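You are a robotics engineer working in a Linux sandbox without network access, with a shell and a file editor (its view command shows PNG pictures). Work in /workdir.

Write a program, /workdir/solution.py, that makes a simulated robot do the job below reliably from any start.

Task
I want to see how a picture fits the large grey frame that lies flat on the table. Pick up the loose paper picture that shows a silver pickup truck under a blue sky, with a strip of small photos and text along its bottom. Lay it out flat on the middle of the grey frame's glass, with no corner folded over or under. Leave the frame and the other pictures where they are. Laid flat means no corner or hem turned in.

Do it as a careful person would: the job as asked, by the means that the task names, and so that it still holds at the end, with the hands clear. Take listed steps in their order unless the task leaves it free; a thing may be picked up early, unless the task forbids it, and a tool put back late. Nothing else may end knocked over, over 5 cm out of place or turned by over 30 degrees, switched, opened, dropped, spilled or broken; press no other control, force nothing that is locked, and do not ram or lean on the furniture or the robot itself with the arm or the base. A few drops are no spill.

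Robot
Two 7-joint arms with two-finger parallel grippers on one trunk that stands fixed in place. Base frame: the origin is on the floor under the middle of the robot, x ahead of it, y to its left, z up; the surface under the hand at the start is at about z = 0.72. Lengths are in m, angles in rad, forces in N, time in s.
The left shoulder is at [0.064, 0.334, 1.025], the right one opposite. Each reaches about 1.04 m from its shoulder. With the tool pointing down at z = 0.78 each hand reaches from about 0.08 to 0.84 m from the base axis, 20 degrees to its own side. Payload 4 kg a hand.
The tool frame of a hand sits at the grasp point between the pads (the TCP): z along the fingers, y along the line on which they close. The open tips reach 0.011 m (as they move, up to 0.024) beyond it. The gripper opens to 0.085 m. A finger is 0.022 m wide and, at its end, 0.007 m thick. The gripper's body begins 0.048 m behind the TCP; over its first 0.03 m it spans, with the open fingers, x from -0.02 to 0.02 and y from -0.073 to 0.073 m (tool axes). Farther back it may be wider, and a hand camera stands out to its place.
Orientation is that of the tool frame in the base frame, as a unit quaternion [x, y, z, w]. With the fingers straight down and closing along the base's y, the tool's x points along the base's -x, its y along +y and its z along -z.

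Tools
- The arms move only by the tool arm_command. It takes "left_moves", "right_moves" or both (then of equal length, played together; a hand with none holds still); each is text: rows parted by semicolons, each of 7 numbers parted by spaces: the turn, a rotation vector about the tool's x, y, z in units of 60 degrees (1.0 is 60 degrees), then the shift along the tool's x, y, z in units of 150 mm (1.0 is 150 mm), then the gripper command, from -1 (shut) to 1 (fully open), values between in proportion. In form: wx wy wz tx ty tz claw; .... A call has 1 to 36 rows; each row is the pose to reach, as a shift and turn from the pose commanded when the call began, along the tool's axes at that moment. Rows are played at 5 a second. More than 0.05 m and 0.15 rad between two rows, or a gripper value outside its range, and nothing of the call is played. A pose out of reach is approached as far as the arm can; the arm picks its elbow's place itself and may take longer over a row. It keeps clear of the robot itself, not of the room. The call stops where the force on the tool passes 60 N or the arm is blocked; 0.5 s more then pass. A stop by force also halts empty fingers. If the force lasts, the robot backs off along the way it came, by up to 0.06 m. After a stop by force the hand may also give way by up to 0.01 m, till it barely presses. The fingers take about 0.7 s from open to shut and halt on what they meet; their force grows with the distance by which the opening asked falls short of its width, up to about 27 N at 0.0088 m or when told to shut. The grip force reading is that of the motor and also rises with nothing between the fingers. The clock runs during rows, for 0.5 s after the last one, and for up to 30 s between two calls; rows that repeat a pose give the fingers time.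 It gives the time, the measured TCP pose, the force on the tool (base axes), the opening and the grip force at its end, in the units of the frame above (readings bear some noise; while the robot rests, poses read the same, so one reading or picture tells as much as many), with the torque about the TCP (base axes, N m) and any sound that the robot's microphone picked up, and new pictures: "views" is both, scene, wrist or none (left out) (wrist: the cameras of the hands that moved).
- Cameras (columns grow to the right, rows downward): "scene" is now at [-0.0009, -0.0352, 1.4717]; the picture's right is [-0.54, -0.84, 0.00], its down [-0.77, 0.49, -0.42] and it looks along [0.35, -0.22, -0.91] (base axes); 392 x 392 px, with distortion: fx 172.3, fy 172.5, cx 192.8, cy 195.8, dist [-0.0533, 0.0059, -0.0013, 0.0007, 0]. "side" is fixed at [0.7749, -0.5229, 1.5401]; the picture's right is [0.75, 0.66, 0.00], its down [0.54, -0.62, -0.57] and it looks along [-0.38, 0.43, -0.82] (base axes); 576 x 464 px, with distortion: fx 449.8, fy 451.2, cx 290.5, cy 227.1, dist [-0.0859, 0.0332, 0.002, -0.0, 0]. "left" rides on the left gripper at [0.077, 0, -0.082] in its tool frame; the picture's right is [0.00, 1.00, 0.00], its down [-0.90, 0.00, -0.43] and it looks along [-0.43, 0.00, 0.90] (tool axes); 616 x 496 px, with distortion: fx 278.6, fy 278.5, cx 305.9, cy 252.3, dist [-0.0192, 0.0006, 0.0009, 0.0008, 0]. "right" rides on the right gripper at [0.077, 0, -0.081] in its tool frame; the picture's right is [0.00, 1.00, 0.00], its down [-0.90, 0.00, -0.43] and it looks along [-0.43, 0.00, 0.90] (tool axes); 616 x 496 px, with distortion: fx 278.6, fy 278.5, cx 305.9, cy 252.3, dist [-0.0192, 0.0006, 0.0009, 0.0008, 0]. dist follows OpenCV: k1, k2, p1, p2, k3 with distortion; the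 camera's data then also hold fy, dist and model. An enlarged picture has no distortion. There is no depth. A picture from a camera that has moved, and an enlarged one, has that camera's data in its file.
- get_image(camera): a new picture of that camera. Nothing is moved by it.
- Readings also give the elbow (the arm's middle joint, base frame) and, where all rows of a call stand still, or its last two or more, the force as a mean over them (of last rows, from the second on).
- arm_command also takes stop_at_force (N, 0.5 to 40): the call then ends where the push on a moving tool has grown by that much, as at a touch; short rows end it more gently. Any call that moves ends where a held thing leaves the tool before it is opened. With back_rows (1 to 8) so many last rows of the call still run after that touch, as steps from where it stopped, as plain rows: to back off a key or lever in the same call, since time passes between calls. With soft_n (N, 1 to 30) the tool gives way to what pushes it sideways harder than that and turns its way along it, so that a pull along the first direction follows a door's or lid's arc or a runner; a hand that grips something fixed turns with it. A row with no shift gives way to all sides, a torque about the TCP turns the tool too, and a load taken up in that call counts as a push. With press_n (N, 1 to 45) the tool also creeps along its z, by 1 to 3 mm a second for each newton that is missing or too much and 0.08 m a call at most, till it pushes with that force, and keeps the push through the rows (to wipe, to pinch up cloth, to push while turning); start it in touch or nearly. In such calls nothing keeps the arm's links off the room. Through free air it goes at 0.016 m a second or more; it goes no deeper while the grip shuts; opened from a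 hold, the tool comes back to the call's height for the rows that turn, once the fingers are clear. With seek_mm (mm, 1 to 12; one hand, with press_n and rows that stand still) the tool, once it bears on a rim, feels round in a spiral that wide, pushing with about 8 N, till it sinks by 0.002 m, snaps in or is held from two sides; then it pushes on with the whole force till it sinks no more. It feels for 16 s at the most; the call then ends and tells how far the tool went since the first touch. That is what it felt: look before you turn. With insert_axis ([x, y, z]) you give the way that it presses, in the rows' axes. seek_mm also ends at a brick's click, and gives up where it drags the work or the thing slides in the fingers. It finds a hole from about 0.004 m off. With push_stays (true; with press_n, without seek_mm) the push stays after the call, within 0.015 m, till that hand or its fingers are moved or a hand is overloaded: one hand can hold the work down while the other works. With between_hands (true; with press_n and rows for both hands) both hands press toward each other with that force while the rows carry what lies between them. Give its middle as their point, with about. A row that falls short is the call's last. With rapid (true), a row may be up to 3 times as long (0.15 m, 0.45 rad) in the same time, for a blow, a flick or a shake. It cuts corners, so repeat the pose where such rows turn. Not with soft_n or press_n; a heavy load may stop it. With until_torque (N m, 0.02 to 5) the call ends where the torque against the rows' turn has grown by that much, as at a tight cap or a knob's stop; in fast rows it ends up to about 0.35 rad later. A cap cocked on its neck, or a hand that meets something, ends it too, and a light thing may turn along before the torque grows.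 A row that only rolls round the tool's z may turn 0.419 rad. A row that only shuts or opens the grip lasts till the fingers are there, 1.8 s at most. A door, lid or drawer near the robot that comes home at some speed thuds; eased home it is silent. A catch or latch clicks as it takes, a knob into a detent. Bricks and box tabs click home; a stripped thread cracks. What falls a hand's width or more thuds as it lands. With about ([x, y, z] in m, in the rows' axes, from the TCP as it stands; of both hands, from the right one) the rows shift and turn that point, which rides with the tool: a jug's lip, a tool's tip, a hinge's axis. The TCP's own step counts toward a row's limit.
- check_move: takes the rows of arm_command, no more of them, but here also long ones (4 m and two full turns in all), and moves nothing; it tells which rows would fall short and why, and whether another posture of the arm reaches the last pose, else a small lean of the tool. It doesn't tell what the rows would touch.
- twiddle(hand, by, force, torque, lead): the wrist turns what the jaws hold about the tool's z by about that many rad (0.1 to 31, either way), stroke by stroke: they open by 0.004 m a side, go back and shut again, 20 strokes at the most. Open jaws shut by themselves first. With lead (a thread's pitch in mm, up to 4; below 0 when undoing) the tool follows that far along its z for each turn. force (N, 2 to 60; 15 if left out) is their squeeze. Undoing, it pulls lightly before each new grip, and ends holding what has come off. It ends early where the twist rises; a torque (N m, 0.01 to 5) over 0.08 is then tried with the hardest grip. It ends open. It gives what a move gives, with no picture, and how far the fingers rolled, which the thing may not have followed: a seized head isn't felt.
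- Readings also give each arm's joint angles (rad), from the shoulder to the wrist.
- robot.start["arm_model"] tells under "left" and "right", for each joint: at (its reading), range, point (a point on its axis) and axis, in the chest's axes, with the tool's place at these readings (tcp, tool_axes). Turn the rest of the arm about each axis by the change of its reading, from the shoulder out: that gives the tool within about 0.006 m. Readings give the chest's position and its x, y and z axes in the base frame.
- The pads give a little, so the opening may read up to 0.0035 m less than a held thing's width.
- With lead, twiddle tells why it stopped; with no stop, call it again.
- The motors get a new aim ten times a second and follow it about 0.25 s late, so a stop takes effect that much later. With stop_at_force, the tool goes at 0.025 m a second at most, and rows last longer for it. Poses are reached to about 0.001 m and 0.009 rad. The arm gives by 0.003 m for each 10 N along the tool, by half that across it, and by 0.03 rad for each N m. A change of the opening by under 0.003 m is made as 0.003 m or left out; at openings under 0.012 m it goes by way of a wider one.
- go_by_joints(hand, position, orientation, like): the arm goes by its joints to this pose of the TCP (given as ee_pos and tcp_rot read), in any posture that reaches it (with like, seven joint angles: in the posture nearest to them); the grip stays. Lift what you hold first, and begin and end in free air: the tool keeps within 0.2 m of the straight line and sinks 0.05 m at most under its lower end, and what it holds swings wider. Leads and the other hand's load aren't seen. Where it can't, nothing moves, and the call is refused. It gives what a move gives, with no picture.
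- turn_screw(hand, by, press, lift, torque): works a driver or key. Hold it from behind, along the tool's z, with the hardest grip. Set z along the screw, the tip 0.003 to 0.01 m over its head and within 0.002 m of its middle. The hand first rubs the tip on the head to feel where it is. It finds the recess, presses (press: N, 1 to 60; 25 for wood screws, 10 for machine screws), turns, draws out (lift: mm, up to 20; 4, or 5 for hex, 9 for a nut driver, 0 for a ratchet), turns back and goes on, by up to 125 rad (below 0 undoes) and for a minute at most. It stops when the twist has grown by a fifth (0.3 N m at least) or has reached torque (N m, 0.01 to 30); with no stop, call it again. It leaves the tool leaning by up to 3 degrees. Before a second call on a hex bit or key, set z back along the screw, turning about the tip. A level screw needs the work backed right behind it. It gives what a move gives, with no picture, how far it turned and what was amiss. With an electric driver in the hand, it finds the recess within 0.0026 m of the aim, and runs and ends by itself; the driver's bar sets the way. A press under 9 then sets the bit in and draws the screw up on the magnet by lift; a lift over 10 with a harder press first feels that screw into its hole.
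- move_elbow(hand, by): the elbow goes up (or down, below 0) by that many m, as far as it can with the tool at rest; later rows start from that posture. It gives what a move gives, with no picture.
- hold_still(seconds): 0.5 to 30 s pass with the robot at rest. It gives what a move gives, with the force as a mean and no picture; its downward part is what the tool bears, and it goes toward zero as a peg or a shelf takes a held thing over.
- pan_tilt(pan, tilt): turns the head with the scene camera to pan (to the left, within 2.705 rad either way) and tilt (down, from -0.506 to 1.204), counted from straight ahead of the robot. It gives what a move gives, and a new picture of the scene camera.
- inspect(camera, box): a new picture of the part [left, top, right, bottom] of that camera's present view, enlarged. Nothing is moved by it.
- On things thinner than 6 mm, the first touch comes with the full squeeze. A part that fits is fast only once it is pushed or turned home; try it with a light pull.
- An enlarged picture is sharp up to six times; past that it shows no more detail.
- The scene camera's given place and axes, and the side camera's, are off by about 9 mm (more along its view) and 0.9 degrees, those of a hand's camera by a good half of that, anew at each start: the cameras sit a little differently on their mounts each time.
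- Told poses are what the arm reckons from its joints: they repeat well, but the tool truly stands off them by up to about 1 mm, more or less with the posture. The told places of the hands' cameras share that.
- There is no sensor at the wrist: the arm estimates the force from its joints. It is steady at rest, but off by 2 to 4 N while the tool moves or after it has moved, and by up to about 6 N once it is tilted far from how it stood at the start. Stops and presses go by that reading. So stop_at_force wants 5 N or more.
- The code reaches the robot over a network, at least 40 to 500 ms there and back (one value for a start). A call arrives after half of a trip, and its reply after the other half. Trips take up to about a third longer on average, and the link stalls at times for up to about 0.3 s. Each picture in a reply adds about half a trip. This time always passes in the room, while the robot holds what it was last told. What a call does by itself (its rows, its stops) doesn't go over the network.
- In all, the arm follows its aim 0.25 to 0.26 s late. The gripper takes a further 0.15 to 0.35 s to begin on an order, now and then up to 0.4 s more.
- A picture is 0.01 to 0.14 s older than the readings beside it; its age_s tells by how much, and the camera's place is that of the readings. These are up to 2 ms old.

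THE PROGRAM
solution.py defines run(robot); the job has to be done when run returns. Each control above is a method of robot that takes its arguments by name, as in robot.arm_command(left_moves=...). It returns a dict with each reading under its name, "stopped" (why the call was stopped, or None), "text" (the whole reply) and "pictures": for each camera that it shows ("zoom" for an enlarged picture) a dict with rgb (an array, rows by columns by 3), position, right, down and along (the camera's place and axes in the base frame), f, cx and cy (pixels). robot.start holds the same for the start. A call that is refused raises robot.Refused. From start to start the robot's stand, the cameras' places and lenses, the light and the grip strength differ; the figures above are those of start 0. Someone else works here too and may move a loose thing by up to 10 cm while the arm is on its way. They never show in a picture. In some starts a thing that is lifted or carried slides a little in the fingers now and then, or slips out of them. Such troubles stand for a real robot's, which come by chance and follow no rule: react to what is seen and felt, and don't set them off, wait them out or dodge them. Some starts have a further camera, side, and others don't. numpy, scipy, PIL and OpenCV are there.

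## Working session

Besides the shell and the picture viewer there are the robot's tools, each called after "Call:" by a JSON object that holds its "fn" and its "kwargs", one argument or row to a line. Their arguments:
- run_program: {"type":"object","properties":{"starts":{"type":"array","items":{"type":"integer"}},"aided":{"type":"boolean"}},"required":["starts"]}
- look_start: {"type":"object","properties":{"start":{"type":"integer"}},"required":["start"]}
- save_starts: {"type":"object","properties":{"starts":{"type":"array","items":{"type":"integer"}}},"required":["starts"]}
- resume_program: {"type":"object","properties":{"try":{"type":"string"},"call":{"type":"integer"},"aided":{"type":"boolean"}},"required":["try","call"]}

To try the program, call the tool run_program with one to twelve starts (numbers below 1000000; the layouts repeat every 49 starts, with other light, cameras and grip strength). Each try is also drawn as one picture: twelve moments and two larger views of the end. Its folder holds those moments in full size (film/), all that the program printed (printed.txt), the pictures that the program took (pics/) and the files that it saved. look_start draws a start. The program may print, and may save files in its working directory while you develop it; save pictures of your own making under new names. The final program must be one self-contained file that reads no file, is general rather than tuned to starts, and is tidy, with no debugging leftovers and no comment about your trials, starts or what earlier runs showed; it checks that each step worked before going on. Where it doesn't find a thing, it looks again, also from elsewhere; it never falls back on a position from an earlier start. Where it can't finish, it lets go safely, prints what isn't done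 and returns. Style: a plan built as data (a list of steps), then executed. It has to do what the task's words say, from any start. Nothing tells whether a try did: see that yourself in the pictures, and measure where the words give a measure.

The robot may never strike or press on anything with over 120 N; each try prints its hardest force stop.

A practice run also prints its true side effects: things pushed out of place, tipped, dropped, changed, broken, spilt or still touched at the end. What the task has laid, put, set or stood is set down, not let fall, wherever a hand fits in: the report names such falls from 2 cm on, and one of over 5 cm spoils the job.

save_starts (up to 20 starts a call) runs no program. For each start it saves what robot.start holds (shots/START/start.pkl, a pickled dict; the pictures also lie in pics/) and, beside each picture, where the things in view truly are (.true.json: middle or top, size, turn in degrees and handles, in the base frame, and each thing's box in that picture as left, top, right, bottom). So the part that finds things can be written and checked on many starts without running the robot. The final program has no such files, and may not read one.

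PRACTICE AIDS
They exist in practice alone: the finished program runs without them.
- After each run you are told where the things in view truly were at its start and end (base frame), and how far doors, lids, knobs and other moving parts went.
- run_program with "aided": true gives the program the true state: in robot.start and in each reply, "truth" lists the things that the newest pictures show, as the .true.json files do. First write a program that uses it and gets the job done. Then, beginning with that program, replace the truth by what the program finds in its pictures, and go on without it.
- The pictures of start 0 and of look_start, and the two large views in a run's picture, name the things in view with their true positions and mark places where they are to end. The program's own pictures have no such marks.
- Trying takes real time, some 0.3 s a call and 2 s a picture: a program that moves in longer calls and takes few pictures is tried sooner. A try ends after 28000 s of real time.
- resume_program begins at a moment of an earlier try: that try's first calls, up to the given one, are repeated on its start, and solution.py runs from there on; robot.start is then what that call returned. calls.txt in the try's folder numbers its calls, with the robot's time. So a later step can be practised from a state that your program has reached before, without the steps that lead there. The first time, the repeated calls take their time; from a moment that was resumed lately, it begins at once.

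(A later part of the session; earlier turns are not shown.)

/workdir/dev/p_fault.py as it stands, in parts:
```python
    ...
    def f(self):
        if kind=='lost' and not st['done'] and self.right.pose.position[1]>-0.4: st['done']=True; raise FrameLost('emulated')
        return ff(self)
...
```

Call:
{"fn": "run_program", "kwargs": {
  "starts": [0,1,2,3,4,5,6,7]
}}

```text
start 0: the program ran to its end; ended at 195 s after 71 calls; force stops 0; side effects: none; picture: runs/014_start0/film.png
truly, at the start (base frame, m): silver pickup picture middle [0.38, -0.45, 0.72], its own corners [[0.272, -0.569, 0.72], [0.466, -0.586, 0.72], [0.488, -0.332, 0.72], [0.294, -0.315, 0.72]], 100% lying open; grey frame recess top [0.655, -0.1, 0.728], turned 93.0 degrees; rag middle [0.645, -0.56, 0.722], its own corners [[0.554, -0.457, 0.721], [0.535, -0.487, 0.723], [0.751, -0.496, 0.724], [0.762, -0.49, 0.721]], 50% lying open; large picture frame middle [0.655, -0.1, 0.727], turned 93.0 degrees; grey frame glass middle [0.655, -0.1, 0.727], turned 93.0 degrees; spotted backing board middle [0.655, -0.1, 0.724], turned 93.0 degrees; picture frame middle [0.887, -0.374, 0.834], turned -99.0 degrees; white frame pane middle [0.891, -0.375, 0.831], turned -99.0 degrees; two pickups picture middle [0.892, -0.375, 0.831], its own corners [[0.862, -0.286, 0.73], [0.837, -0.451, 0.73], [0.922, -0.464, 0.932], [0.947, -0.299, 0.932]], 41% lying open
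truly, at the end (base frame, m): silver pickup picture middle [0.653, -0.101, 0.728], its own corners [[0.563, -0.233, 0.731], [0.757, -0.223, 0.728], [0.744, 0.032, 0.728], [0.549, 0.021, 0.731]], 100% lying open; grey frame recess top [0.655, -0.1, 0.728], turned 93.0 degrees; purple brochure page middle [0.685, 0.212, 0.72], its own corners [[0.536, 0.118, 0.72], [0.826, 0.106, 0.72], [0.834, 0.305, 0.72], [0.545, 0.318, 0.721]], 100% lying open; black pickup picture middle [0.696, 0.207, 0.721], its own corners [[0.548, 0.102, 0.72], [0.845, 0.102, 0.72], [0.845, 0.312, 0.72], [0.548, 0.312, 0.721]], 100% lying open; large picture frame middle [0.655, -0.1, 0.727], turned 93.0 degrees; grey frame glass middle [0.655, -0.1, 0.727], turned 93.0 degrees; spotted backing board middle [0.655, -0.1, 0.724], turned 93.0 degrees; rag middle [0.645, -0.56, 0.722], its own corners [[0.554, -0.456, 0.721], [0.536, -0.486, 0.723], [0.751, -0.496, 0.724], [0.762, -0.49, 0.721]], 51% lying open; picture frame middle [0.887, -0.374, 0.834], turned -99.0 degrees; white frame pane middle [0.891, -0.375, 0.831], turned -99.0 degrees; two pickups picture middle [0.892, -0.375, 0.831], its own corners [[0.862, -0.286, 0.73], [0.837, -0.451, 0.73], [0.922, -0.464, 0.932], [0.947, -0.299, 0.932]], 41% lying open
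truly, parts that move: white frame strut turns from 0 (shut) to 38 (open) degrees: 38.4 at the start, 38.4 to 38.4 on the way, 38.4 at the end
FAULT carry 0.35
carry it to the frame: emulated slip
Done: the picture lies flat on the middle of the glass.

start 1: the program ran to its end; ended at 176 s after 72 calls; force stops 0; side effects: none; picture: runs/014_start1/film.png
truly, at the start (base frame, m): silver pickup picture middle [0.43, -0.5, 0.72], its own corners [[0.322, -0.619, 0.72], [0.516, -0.636, 0.72], [0.538, -0.381, 0.72], [0.344, -0.364, 0.72]], 100% lying open; grey frame recess top [0.705, -0.15, 0.728], turned 93.0 degrees; rag middle [0.695, -0.61, 0.722], its own corners [[0.604, -0.507, 0.721], [0.585, -0.536, 0.723], [0.801, -0.545, 0.724], [0.812, -0.54, 0.721]], 50% lying open; picture frame middle [0.937, -0.424, 0.834], turned -98.0 degrees; white frame pane middle [0.941, -0.425, 0.831], turned -98.0 degrees; two pickups picture middle [0.942, -0.425, 0.831], its own corners [[0.912, -0.336, 0.73], [0.887, -0.501, 0.73], [0.972, -0.514, 0.932], [0.997, -0.349, 0.932]], 41% lying open; large picture frame middle [0.705, -0.15, 0.727], turned 93.0 degrees; grey frame glass middle [0.705, -0.15, 0.727], turned 93.0 degrees; spotted backing board middle [0.705, -0.15, 0.724], turned 93.0 degrees
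truly, at the end (base frame, m): silver pickup picture middle [0.703, -0.151, 0.728], its own corners [[0.611, -0.282, 0.732], [0.805, -0.274, 0.728], [0.795, -0.019, 0.728], [0.6, -0.027, 0.731]], 100% lying open; grey frame recess top [0.705, -0.15, 0.728], turned 93.0 degrees; purple brochure page middle [0.735, 0.162, 0.72], its own corners [[0.586, 0.068, 0.72], [0.875, 0.056, 0.72], [0.884, 0.256, 0.72], [0.595, 0.268, 0.721]], 100% lying open; black pickup picture middle [0.746, 0.157, 0.721], its own corners [[0.598, 0.052, 0.72], [0.894, 0.052, 0.72], [0.894, 0.262, 0.72], [0.597, 0.262, 0.721]], 100% lying open; large picture frame middle [0.705, -0.15, 0.727], turned 93.0 degrees; grey frame glass middle [0.705, -0.15, 0.727], turned 93.0 degrees; spotted backing board middle [0.705, -0.15, 0.724], turned 93.0 degrees
truly, parts that move: white frame strut turns from 0 (shut) to 38 (open) degrees: 38.4 at the start, 38.4 to 38.4 on the way, 38.4 at the end
FAULT carry 0.55
carry it to the frame: emulated slip
Done: the picture lies flat on the middle of the glass.

start 2: the program ran to its end; ended at 106 s after 54 calls; force stops 0; side effects: none; picture: runs/014_start2/film.png
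truly, at the start (base frame, m): silver pickup picture middle [0.38, -0.5, 0.72], its own corners [[0.272, -0.619, 0.72], [0.466, -0.636, 0.72], [0.488, -0.381, 0.72], [0.294, -0.364, 0.72]], 100% lying open; grey frame recess top [0.655, -0.15, 0.728], turned 93.0 degrees; rag middle [0.645, -0.61, 0.722], its own corners [[0.554, -0.507, 0.721], [0.535, -0.536, 0.723], [0.751, -0.545, 0.724], [0.762, -0.54, 0.721]], 50% lying open; large picture frame middle [0.655, -0.15, 0.727], turned 93.0 degrees; grey frame glass middle [0.655, -0.15, 0.727], turned 93.0 degrees; spotted backing board middle [0.655, -0.15, 0.724], turned 93.0 degrees; picture frame middle [0.887, -0.424, 0.834], turned -98.0 degrees; white frame pane middle [0.891, -0.425, 0.831], turned -98.0 degrees; two pickups picture middle [0.892, -0.425, 0.831], its own corners [[0.862, -0.336, 0.73], [0.837, -0.501, 0.73], [0.922, -0.514, 0.932], [0.947, -0.349, 0.932]], 41% lying open; purple brochure page middle [0.685, 0.162, 0.72], its own corners [[0.536, 0.068, 0.72], [0.825, 0.056, 0.72], [0.834, 0.256, 0.72], [0.545, 0.268, 0.721]], 100% lying open; black pickup picture middle [0.696, 0.157, 0.721], its own corners [[0.548, 0.052, 0.72], [0.844, 0.052, 0.72], [0.844, 0.262, 0.72], [0.547, 0.262, 0.721]], 100% lying open
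truly, at the end (base frame, m): silver pickup picture middle [0.656, -0.151, 0.728], its own corners [[0.565, -0.283, 0.731], [0.759, -0.274, 0.728], [0.747, -0.019, 0.728], [0.552, -0.029, 0.731]], 100% lying open; grey frame recess top [0.655, -0.15, 0.728], turned 93.0 degrees; purple brochure page middle [0.685, 0.162, 0.72], its own corners [[0.536, 0.068, 0.72], [0.825, 0.056, 0.72], [0.834, 0.256, 0.72], [0.545, 0.268, 0.721]], 100% lying open; black pickup picture middle [0.696, 0.157, 0.721], its own corners [[0.548, 0.052, 0.72], [0.844, 0.052, 0.72], [0.844, 0.262, 0.72], [0.547, 0.262, 0.721]], 100% lying open; large picture frame middle [0.655, -0.15, 0.727], turned 93.0 degrees; grey frame glass middle [0.655, -0.15, 0.727], turned 93.0 degrees; spotted backing board middle [0.655, -0.15, 0.724], turned 93.0 degrees; picture frame middle [0.887, -0.424, 0.834], turned -98.0 degrees; rag middle [0.645, -0.61, 0.722], its own corners [[0.554, -0.507, 0.721], [0.535, -0.536, 0.723], [0.751, -0.545, 0.724], [0.762, -0.54, 0.721]], 50% lying open; white frame pane middle [0.891, -0.425, 0.831], turned -98.0 degrees; two pickups picture middle [0.892, -0.425, 0.831], its own corners [[0.862, -0.336, 0.73], [0.837, -0.501, 0.73], [0.922, -0.514, 0.932], [0.947, -0.349, 0.932]], 41% lying open
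truly, parts that move: white frame strut turns from 0 (shut) to 38 (open) degrees: 38.4 at the start, 38.4 to 38.4 on the way, 38.4 at the end
FAULT carry 0.7
carry it to the frame: emulated slip
Done: the picture lies flat on the middle of the glass.

start 3: the program ran to its end; ended at 95 s after 46 calls; force stops 0; side effects: none; picture: runs/014_start3/film.png
truly, at the start (base frame, m): silver pickup picture middle [0.48, -0.45, 0.72], its own corners [[0.372, -0.569, 0.72], [0.566, -0.586, 0.72], [0.588, -0.332, 0.72], [0.394, -0.315, 0.72]], 100% lying open; grey frame recess top [0.755, -0.1, 0.728], turned 93.0 degrees; purple brochure page middle [0.785, 0.212, 0.72], its own corners [[0.636, 0.118, 0.72], [0.926, 0.106, 0.72], [0.934, 0.305, 0.72], [0.645, 0.318, 0.721]], 100% lying open; large picture frame middle [0.755, -0.1, 0.727], turned 93.0 degrees; grey frame glass middle [0.755, -0.1, 0.727], turned 93.0 degrees; black pickup picture middle [0.796, 0.207, 0.721], its own corners [[0.648, 0.102, 0.72], [0.945, 0.102, 0.72], [0.945, 0.312, 0.72], [0.648, 0.312, 0.721]], 100% lying open; spotted backing board middle [0.755, -0.1, 0.724], turned 93.0 degrees; rag middle [0.745, -0.56, 0.722], its own corners [[0.654, -0.457, 0.721], [0.635, -0.487, 0.723], [0.851, -0.496, 0.724], [0.862, -0.49, 0.721]], 50% lying open
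truly, at the end (base frame, m): silver pickup picture middle [0.752, -0.103, 0.728], its own corners [[0.661, -0.235, 0.732], [0.856, -0.225, 0.728], [0.843, 0.029, 0.728], [0.648, 0.019, 0.732]], 100% lying open; grey frame recess top [0.755, -0.1, 0.728], turned 93.0 degrees; purple brochure page middle [0.785, 0.212, 0.72], its own corners [[0.636, 0.118, 0.72], [0.926, 0.106, 0.72], [0.934, 0.305, 0.72], [0.645, 0.318, 0.721]], 100% lying open; black pickup picture middle [0.796, 0.207, 0.721], its own corners [[0.648, 0.102, 0.72], [0.945, 0.102, 0.72], [0.945, 0.312, 0.72], [0.648, 0.312, 0.721]], 100% lying open; large picture frame middle [0.755, -0.1, 0.727], turned 93.0 degrees; grey frame glass middle [0.755, -0.1, 0.727], turned 93.0 degrees; spotted backing board middle [0.755, -0.1, 0.724], turned 93.0 degrees; rag middle [0.745, -0.56, 0.722], its own corners [[0.654, -0.457, 0.721], [0.635, -0.487, 0.723], [0.851, -0.496, 0.724], [0.862, -0.49, 0.721]], 50% lying open
truly, parts that move: white frame strut turns from 0 (shut) to 38 (open) degrees: 38.4 at the start, 38.4 to 38.4 on the way, 38.4 at the end
FAULT carry 1.0
carry it to the frame: emulated slip
Done: the picture lies flat on the middle of the glass.

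start 4: the program ran to its end; ended at 162 s after 70 calls; force stops 0; side effects: none; picture: runs/014_start4/film.png
truly, at the start (base frame, m): silver pickup picture middle [0.43, -0.4, 0.72], its own corners [[0.322, -0.519, 0.72], [0.516, -0.536, 0.72], [0.538, -0.282, 0.72], [0.344, -0.265, 0.72]], 100% lying open; grey frame recess top [0.705, -0.05, 0.728], turned 93.0 degrees; large picture frame middle [0.705, -0.05, 0.727], turned 93.0 degrees; grey frame glass middle [0.705, -0.05, 0.727], turned 93.0 degrees; rag middle [0.695, -0.51, 0.722], its own corners [[0.604, -0.407, 0.721], [0.585, -0.437, 0.723], [0.801, -0.446, 0.724], [0.812, -0.44, 0.721]], 50% lying open; spotted backing board middle [0.705, -0.05, 0.724], turned 93.0 degrees; purple brochure page middle [0.735, 0.262, 0.72], its own corners [[0.586, 0.168, 0.72], [0.876, 0.156, 0.72], [0.884, 0.355, 0.72], [0.595, 0.368, 0.721]], 100% lying open; black pickup picture middle [0.746, 0.257, 0.721], its own corners [[0.598, 0.152, 0.72], [0.895, 0.152, 0.72], [0.895, 0.362, 0.72], [0.598, 0.362, 0.721]], 100% lying open
truly, at the end (base frame, m): silver pickup picture middle [0.703, -0.049, 0.728], its own corners [[0.613, -0.182, 0.731], [0.808, -0.171, 0.728], [0.793, 0.083, 0.728], [0.599, 0.073, 0.731]], 100% lying open; grey frame recess top [0.705, -0.05, 0.728], turned 93.0 degrees; purple brochure page middle [0.735, 0.262, 0.72], its own corners [[0.586, 0.168, 0.72], [0.876, 0.156, 0.72], [0.884, 0.355, 0.72], [0.595, 0.368, 0.721]], 100% lying open; black pickup picture middle [0.746, 0.257, 0.721], its own corners [[0.598, 0.152, 0.72], [0.895, 0.152, 0.72], [0.895, 0.362, 0.72], [0.598, 0.362, 0.721]], 100% lying open; rag middle [0.695, -0.51, 0.722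], its own corners [[0.604, -0.407, 0.721], [0.585, -0.437, 0.723], [0.801, -0.446, 0.724], [0.812, -0.44, 0.721]], 50% lying open; large picture frame middle [0.705, -0.05, 0.727], turned 93.0 degrees; grey frame glass middle [0.705, -0.05, 0.727], turned 93.0 degrees; spotted backing board middle [0.705, -0.05, 0.724], turned 93.0 degrees
truly, parts that move: white frame strut turns from 0 (shut) to 38 (open) degrees: 38.4 at the start, 38.4 to 38.4 on the way, 38.4 at the end
FAULT lift 1.0
lift it: emulated slip
Done: the picture lies flat on the middle of the glass.

start 5: the program ran to its end; ended at 132 s after 60 calls; force stops 0; side effects: none; picture: runs/014_start5/film.png
truly, at the start (base frame, m): silver pickup picture middle [0.43, -0.45, 0.72], its own corners [[0.322, -0.569, 0.72], [0.516, -0.586, 0.72], [0.538, -0.332, 0.72], [0.344, -0.315, 0.72]], 100% lying open; grey frame recess top [0.705, -0.1, 0.728], turned 93.0 degrees; rag middle [0.695, -0.56, 0.722], its own corners [[0.604, -0.457, 0.721], [0.585, -0.487, 0.723], [0.801, -0.496, 0.724], [0.812, -0.49, 0.721]], 50% lying open; large picture frame middle [0.705, -0.1, 0.727], turned 93.0 degrees; grey frame glass middle [0.705, -0.1, 0.727], turned 93.0 degrees; spotted backing board middle [0.705, -0.1, 0.724], turned 93.0 degrees; purple brochure page middle [0.735, 0.212, 0.72], its own corners [[0.586, 0.118, 0.72], [0.876, 0.106, 0.72], [0.884, 0.305, 0.72], [0.595, 0.318, 0.721]], 100% lying open; black pickup picture middle [0.746, 0.207, 0.721], its own corners [[0.598, 0.102, 0.72], [0.895, 0.102, 0.72], [0.895, 0.312, 0.72], [0.598, 0.312, 0.721]], 100% lying open
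truly, at the end (base frame, m): silver pickup picture middle [0.704, -0.102, 0.728], its own corners [[0.614, -0.235, 0.728], [0.808, -0.223, 0.731], [0.794, 0.031, 0.728], [0.599, 0.02, 0.728]], 100% lying open; grey frame recess top [0.705, -0.1, 0.728], turned 93.0 degrees; purple brochure page middle [0.735, 0.212, 0.72], its own corners [[0.586, 0.118, 0.72], [0.876, 0.106, 0.72], [0.884, 0.305, 0.72], [0.595, 0.318, 0.721]], 100% lying open; black pickup picture middle [0.746, 0.207, 0.721], its own corners [[0.598, 0.102, 0.72], [0.895, 0.102, 0.72], [0.895, 0.312, 0.72], [0.598, 0.312, 0.721]], 100% lying open; large picture frame middle [0.705, -0.1, 0.727], turned 93.0 degrees; grey frame glass middle [0.705, -0.1, 0.727], turned 93.0 degrees; spotted backing board middle [0.705, -0.1, 0.724], turned 93.0 degrees; rag middle [0.695, -0.56, 0.722], its own corners [[0.604, -0.457, 0.721], [0.585, -0.487, 0.723], [0.801, -0.496, 0.724], [0.812, -0.49, 0.721]], 50% lying open
truly, parts that move: white frame strut turns from 0 (shut) to 38 (open) degrees: 38.4 at the start, 38.4 to 38.4 on the way, 38.4 at the end
FAULT off (0.03, 0, 0)
take it by its faces: the right arm cannot change its posture: it found no way there; nothing moved
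Done: the picture lies flat on the middle of the glass.

start 6: the program ran to its end; ended at 161 s after 78 calls; force stops 0; side effects: none; picture: runs/014_start6/film.png
truly, at the start (base frame, m): silver pickup picture middle [0.38, -0.45, 0.72], its own corners [[0.272, -0.569, 0.72], [0.466, -0.586, 0.72], [0.488, -0.331, 0.72], [0.294, -0.314, 0.72]], 100% lying open; grey frame recess top [0.655, -0.1, 0.728], turned 93.0 degrees; large picture frame middle [0.655, -0.1, 0.727], turned 93.0 degrees; grey frame glass middle [0.655, -0.1, 0.727], turned 93.0 degrees; spotted backing board middle [0.655, -0.1, 0.724], turned 93.0 degrees; rag middle [0.645, -0.56, 0.722], its own corners [[0.554, -0.457, 0.721], [0.535, -0.486, 0.723], [0.751, -0.495, 0.724], [0.762, -0.49, 0.721]], 50% lying open; purple brochure page middle [0.685, 0.212, 0.72], its own corners [[0.536, 0.118, 0.72], [0.825, 0.106, 0.72], [0.834, 0.306, 0.72], [0.545, 0.318, 0.721]], 100% lying open; black pickup picture middle [0.696, 0.207, 0.721], its own corners [[0.548, 0.102, 0.72], [0.844, 0.102, 0.72], [0.844, 0.312, 0.72], [0.547, 0.312, 0.721]], 100% lying open
truly, at the end (base frame, m): silver pickup picture middle [0.656, -0.101, 0.728], its own corners [[0.567, -0.234, 0.728], [0.762, -0.221, 0.728], [0.745, 0.033, 0.728], [0.55, 0.02, 0.731]], 100% lying open; grey frame recess top [0.655, -0.1, 0.728], turned 93.0 degrees; purple brochure page middle [0.685, 0.212, 0.72], its own corners [[0.536, 0.118, 0.72], [0.825, 0.106, 0.72], [0.834, 0.306, 0.72], [0.545, 0.318, 0.721]], 100% lying open; black pickup picture middle [0.696, 0.207, 0.721], its own corners [[0.548, 0.102, 0.72], [0.844, 0.102, 0.72], [0.844, 0.312, 0.72], [0.547, 0.312, 0.721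]], 100% lying open; large picture frame middle [0.655, -0.1, 0.727], turned 93.0 degrees; grey frame glass middle [0.655, -0.1, 0.727], turned 93.0 degrees; spotted backing board middle [0.655, -0.1, 0.724], turned 93.0 degrees; rag middle [0.645, -0.56, 0.722], its own corners [[0.554, -0.457, 0.721], [0.535, -0.486, 0.723], [0.751, -0.495, 0.724], [0.762, -0.49, 0.721]], 50% lying open; picture frame middle [0.887, -0.374, 0.834], turned -98.0 degrees; white frame pane middle [0.891, -0.375, 0.831], turned -98.0 degrees; two pickups picture middle [0.892, -0.375, 0.831], its own corners [[0.862, -0.286, 0.73], [0.837, -0.451, 0.73], [0.922, -0.464, 0.932], [0.947, -0.299, 0.932]], 41% lying open
truly, parts that move: white frame strut turns from 0 (shut) to 38 (open) degrees: 38.4 at the start, 38.4 to 38.4 on the way, 38.4 at the end
FAULT off (-0.01, 0.025, 10)
take it by its faces: the right arm cannot change its posture: it found no way there; nothing moved
Done: the picture lies flat on the middle of the glass.

start 7: the program ran to its end; ended at 186 s after 78 calls; force stops 0; side effects: none; picture: runs/014_start7/film.png
truly, at the start (base frame, m): silver pickup picture middle [0.43, -0.5, 0.72], its own corners [[0.322, -0.619, 0.72], [0.516, -0.636, 0.72], [0.538, -0.381, 0.72], [0.344, -0.364, 0.72]], 100% lying open; grey frame recess top [0.705, -0.15, 0.728], turned 93.0 degrees; rag middle [0.695, -0.61, 0.722], its own corners [[0.604, -0.507, 0.721], [0.585, -0.536, 0.723], [0.801, -0.545, 0.724], [0.812, -0.54, 0.721]], 50% lying open; picture frame middle [0.937, -0.424, 0.834], turned -98.0 degrees; white frame pane middle [0.941, -0.425, 0.831], turned -98.0 degrees; two pickups picture middle [0.942, -0.425, 0.831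], its own corners [[0.912, -0.336, 0.73], [0.887, -0.501, 0.73], [0.972, -0.514, 0.932], [0.997, -0.349, 0.932]], 41% lying open; large picture frame middle [0.705, -0.15, 0.727], turned 93.0 degrees; grey frame glass middle [0.705, -0.15, 0.727], turned 93.0 degrees
truly, at the end (base frame, m): silver pickup picture middle [0.703, -0.151, 0.728], its own corners [[0.613, -0.284, 0.731], [0.807, -0.273, 0.728], [0.794, -0.019, 0.728], [0.599, -0.029, 0.731]], 100% lying open; grey frame recess top [0.705, -0.15, 0.728], turned 93.0 degrees; purple brochure page middle [0.735, 0.162, 0.72], its own corners [[0.586, 0.068, 0.72], [0.875, 0.056, 0.72], [0.884, 0.256, 0.72], [0.595, 0.268, 0.721]], 100% lying open; black pickup picture middle [0.746, 0.157, 0.721], its own corners [[0.598, 0.052, 0.72], [0.894, 0.052, 0.72], [0.894, 0.262, 0.72], [0.597, 0.262, 0.721]], 100% lying open; large picture frame middle [0.705, -0.15, 0.727], turned 93.0 degrees; grey frame glass middle [0.705, -0.15, 0.727], turned 93.0 degrees; spotted backing board middle [0.705, -0.15, 0.724], turned 93.0 degrees
truly, parts that move: white frame strut turns from 0 (shut) to 38 (open) degrees: 38.4 at the start, 38.4 to 38.4 on the way, 38.4 at the end
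FAULT lost 0
carry it to the frame: emulated
Done: the picture lies flat on the middle of the glass.
```

```bash
cd /workdir/dev && python3 - <<'E'
import glob,cv2,numpy as np,re
ims=[]
for s in (0,1,2,3,4,5,6):
    run=f'../runs/014_start{s}'
    fs=sorted(glob.glob(run+'/pics/*.png'))
    ls=[f for f in fs if 'left' in f]
    if s<5:
        k={0:3,1:3,2:3,3:3,4:2}[s]; f=next(g for g in fs if g>ls[k] and 'right' in g)
    else: f=next(g for g in fs if g>ls[-1] and 'right' in g)
    im=cv2.resize(cv2.imread(f),(460,370),interpolation=cv2.INTER_AREA); cv2.putText(im,f'{s} '+f[-13:],(4,16),0,0.55,(0,255,255),1); ims.append(im)
while len(ims)%3: ims.append(ims[0]*0)
cv2.imwrite('o.png',np.vstack([np.hstack(ims[i:i+3]) for i in range(0,len(ims),3)]))
E
for r in ../runs/01[234]_*; do grep -A1 "w 0.052" $r/log.txt | grep -B1 -E "^!! the right arm cannot|^       find" | grep -v '^--' | paste - - | sed -E 's/.* t [0-9.]+ (\[[^]]*\]).* q (\[[^]]*\])\s+(.{12}).*/\1 \2 \3/'; done | sort -k4 ; sed -n '/== let go/,$p' ../runs/014_start6/log.txt | grep -v -E '>|TEXT'| cut -c1-100
```

```text
[0.2595, -0.623, 1.0055] [-0.0, 0.24, 1.27, 1.88, -0.33, 1.18, -1.76] !! the right
[0.3049, -0.6199, 1.0045] [-0.0, 0.31, 1.2, 1.82, -0.38, 1.2, -1.83] find R(0.302
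[0.3048, -0.6201, 1.0048] [-0.0, 0.31, 1.2, 1.82, -0.39, 1.2, -1.83] find R(0.302
[0.3085, -0.6204, 1.0053] [-0.01, 0.3, 1.17, 1.82, -0.38, 1.2, -1.84] find R(0.301
[0.3511, -0.624, 1.0061] [-0.01, 0.39, 1.15, 1.73, -0.45, 1.24, -1.87] find R(0.359
[0.3082, -0.6211, 1.005] [-0.02, 0.31, 1.17, 1.82, -0.38, 1.2, -1.84] find R(0.303
[0.3543, -0.6195, 1.0047] [-0.03, 0.37, 1.1, 1.74, -0.43, 1.22, -1.91] find R(0.348
[0.2594, -0.6202, 1.0049] [-0.04, 0.21, 1.2, 1.89, -0.29, 1.16, -1.81] find R(0.255
[0.3497, -0.6247, 1.003] [-0.04, 0.39, 1.13, 1.74, -0.45, 1.23, -1.87] find R(0.358
[0.3543, -0.6195, 1.0047] [-0.05, 0.36, 1.06, 1.73, -0.41, 1.22, -1.93] find R(0.348
[0.3076, -0.6198, 1.0046] [-0.08, 0.27, 1.07, 1.82, -0.34, 1.18, -1.89] find R(0.303
[0.3567, -0.6201, 1.004] [-0.09, 0.35, 0.99, 1.73, -0.39, 1.2, -1.95] find R(0.352
[0.3064, -0.6205, 1.0049] [-0.13, 0.25, 0.98, 1.82, -0.3, 1.16, -1.92] !! the right
[0.3556, -0.6282, 1.0058] [-0.13, 0.35, 0.97, 1.71, -0.39, 1.21, -1.94] find R(0.359
[0.2583, -0.6198, 1.0046] [-0.15, 0.17, 1.03, 1.89, -0.24, 1.14, -1.88] !! the right
[0.2575, -0.62, 1.0044] [-0.18, 0.17, 1.0, 1.89, -0.24, 1.14, -1.87] find R(0.266
[0.307, -0.6203, 1.004] [-0.2, 0.24, 0.89, 1.82, -0.28, 1.15, -1.96] !! the right
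[0.2573, -0.6201, 1.0045] [-0.23, 0.16, 0.94, 1.89, -0.22, 1.13, -1.89] find R(0.251
[0.3082, -0.62, 1.0047] [-0.27, 0.22, 0.79, 1.81, -0.25, 1.15, -2.0] find R(0.302
[0.3064, -0.6201, 1.0044] [-0.28, 0.22, 0.78, 1.82, -0.23, 1.14, -2.0] find R(0.301
[0.2584, -0.6205, 1.0043] [-0.3, 0.14, 0.85, 1.89, -0.2, 1.12, -1.92] find R(0.254
[0.3072, -0.6195, 1.0051] [-0.35, 0.2, 0.69, 1.81, -0.22, 1.14, -2.03] find R(0.302
[0.2577, -0.6207, 1.0062] [-0.47, 0.13, 0.64, 1.88, -0.16, 1.13, -1.97] find R(0.253
[0.2581, -0.6203, 1.0047] [-0.69, 0.12, 0.39, 1.88, -0.13, 1.11, -2.01] find R(0.253
[0.259, -0.6231, 1.0042] [0.0, 0.25, 1.28, 1.89, -0.34, 1.18, -1.74] find R(0.266
[0.3049, -0.6197, 1.0059] [0.0, 0.31, 1.2, 1.82, -0.38, 1.2, -1.82] find R(0.301
[0.3081, -0.6204, 1.0054] [0.0, 0.32, 1.2, 1.82, -0.39, 1.2, -1.83] find R(0.302
[0.307, -0.6204, 1.005] [0.0, 0.32, 1.21, 1.82, -0.4, 1.21, -1.81] find R(0.303
[0.2582, -0.6227, 1.0055] [0.01, 0.25, 1.28, 1.89, -0.33, 1.18, -1.75] find R(0.266
[0.3052, -0.6195, 1.006] [0.01, 0.3, 1.2, 1.82, -0.38, 1.2, -1.83] find R(0.300
[0.2572, -0.6216, 1.0063] [0.02, 0.24, 1.28, 1.89, -0.32, 1.18, -1.77] find R(0.252
[0.2572, -0.6216, 1.0063] [0.02, 0.24, 1.28, 1.89, -0.32, 1.18, -1.77] find R(0.253
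[0.3555, -0.6203, 1.0034] [0.06, 0.46, 1.29, 1.74, -0.54, 1.28, -1.79] find R(0.351
[0.2594, -0.6204, 1.0043] [0.1, 0.32, 1.45, 1.9, -0.42, 1.21, -1.65] find R(0.253
== let go t 105.8
       spot (R(0.6575 -0.1020 -88.00 0.3250 0.2360), 0.5983)
       outline R(0.6552 -0.1000 92.89 0.3222 0.2340)
       find R(0.6413 -0.0769 101.45 0.2558 0.1939)
       find R(0.6412 -0.0764 101.69 0.2558 0.1939)
       slide 0.7276
       spot (R(0.6575 -0.1022 -88.00 0.3250 0.2360), 0.5753)
       outline R(0.6554 -0.0997 92.90 0.3225 0.2341)
       find R(0.6558 -0.0993 94.44 0.2558 0.1939)
       find R(0.6565 -0.0986 94.56 0.2558 0.1939)
       slide 0.7275
       spot (R(0.6576 -0.1020 -88.00 0.3250 0.2360), 0.5780)
       outline R(0.6552 -0.1000 92.89 0.3224 0.2341)
       find R(0.6559 -0.0992 94.66 0.2558 0.1939)
       find R(0.6565 -0.0990 94.50 0.2558 0.1939)
       slide 0.7277
       spot (R(0.6575 -0.1023 -88.00 0.3250 0.2360), 0.5718)
       outline R(0.6550 -0.1001 92.89 0.3224 0.2342)
       find R(0.6554 -0.1004 93.76 0.2558 0.1939)
       corners True
== centre it and check it t 158.1
== clear the hands t 161.4
```

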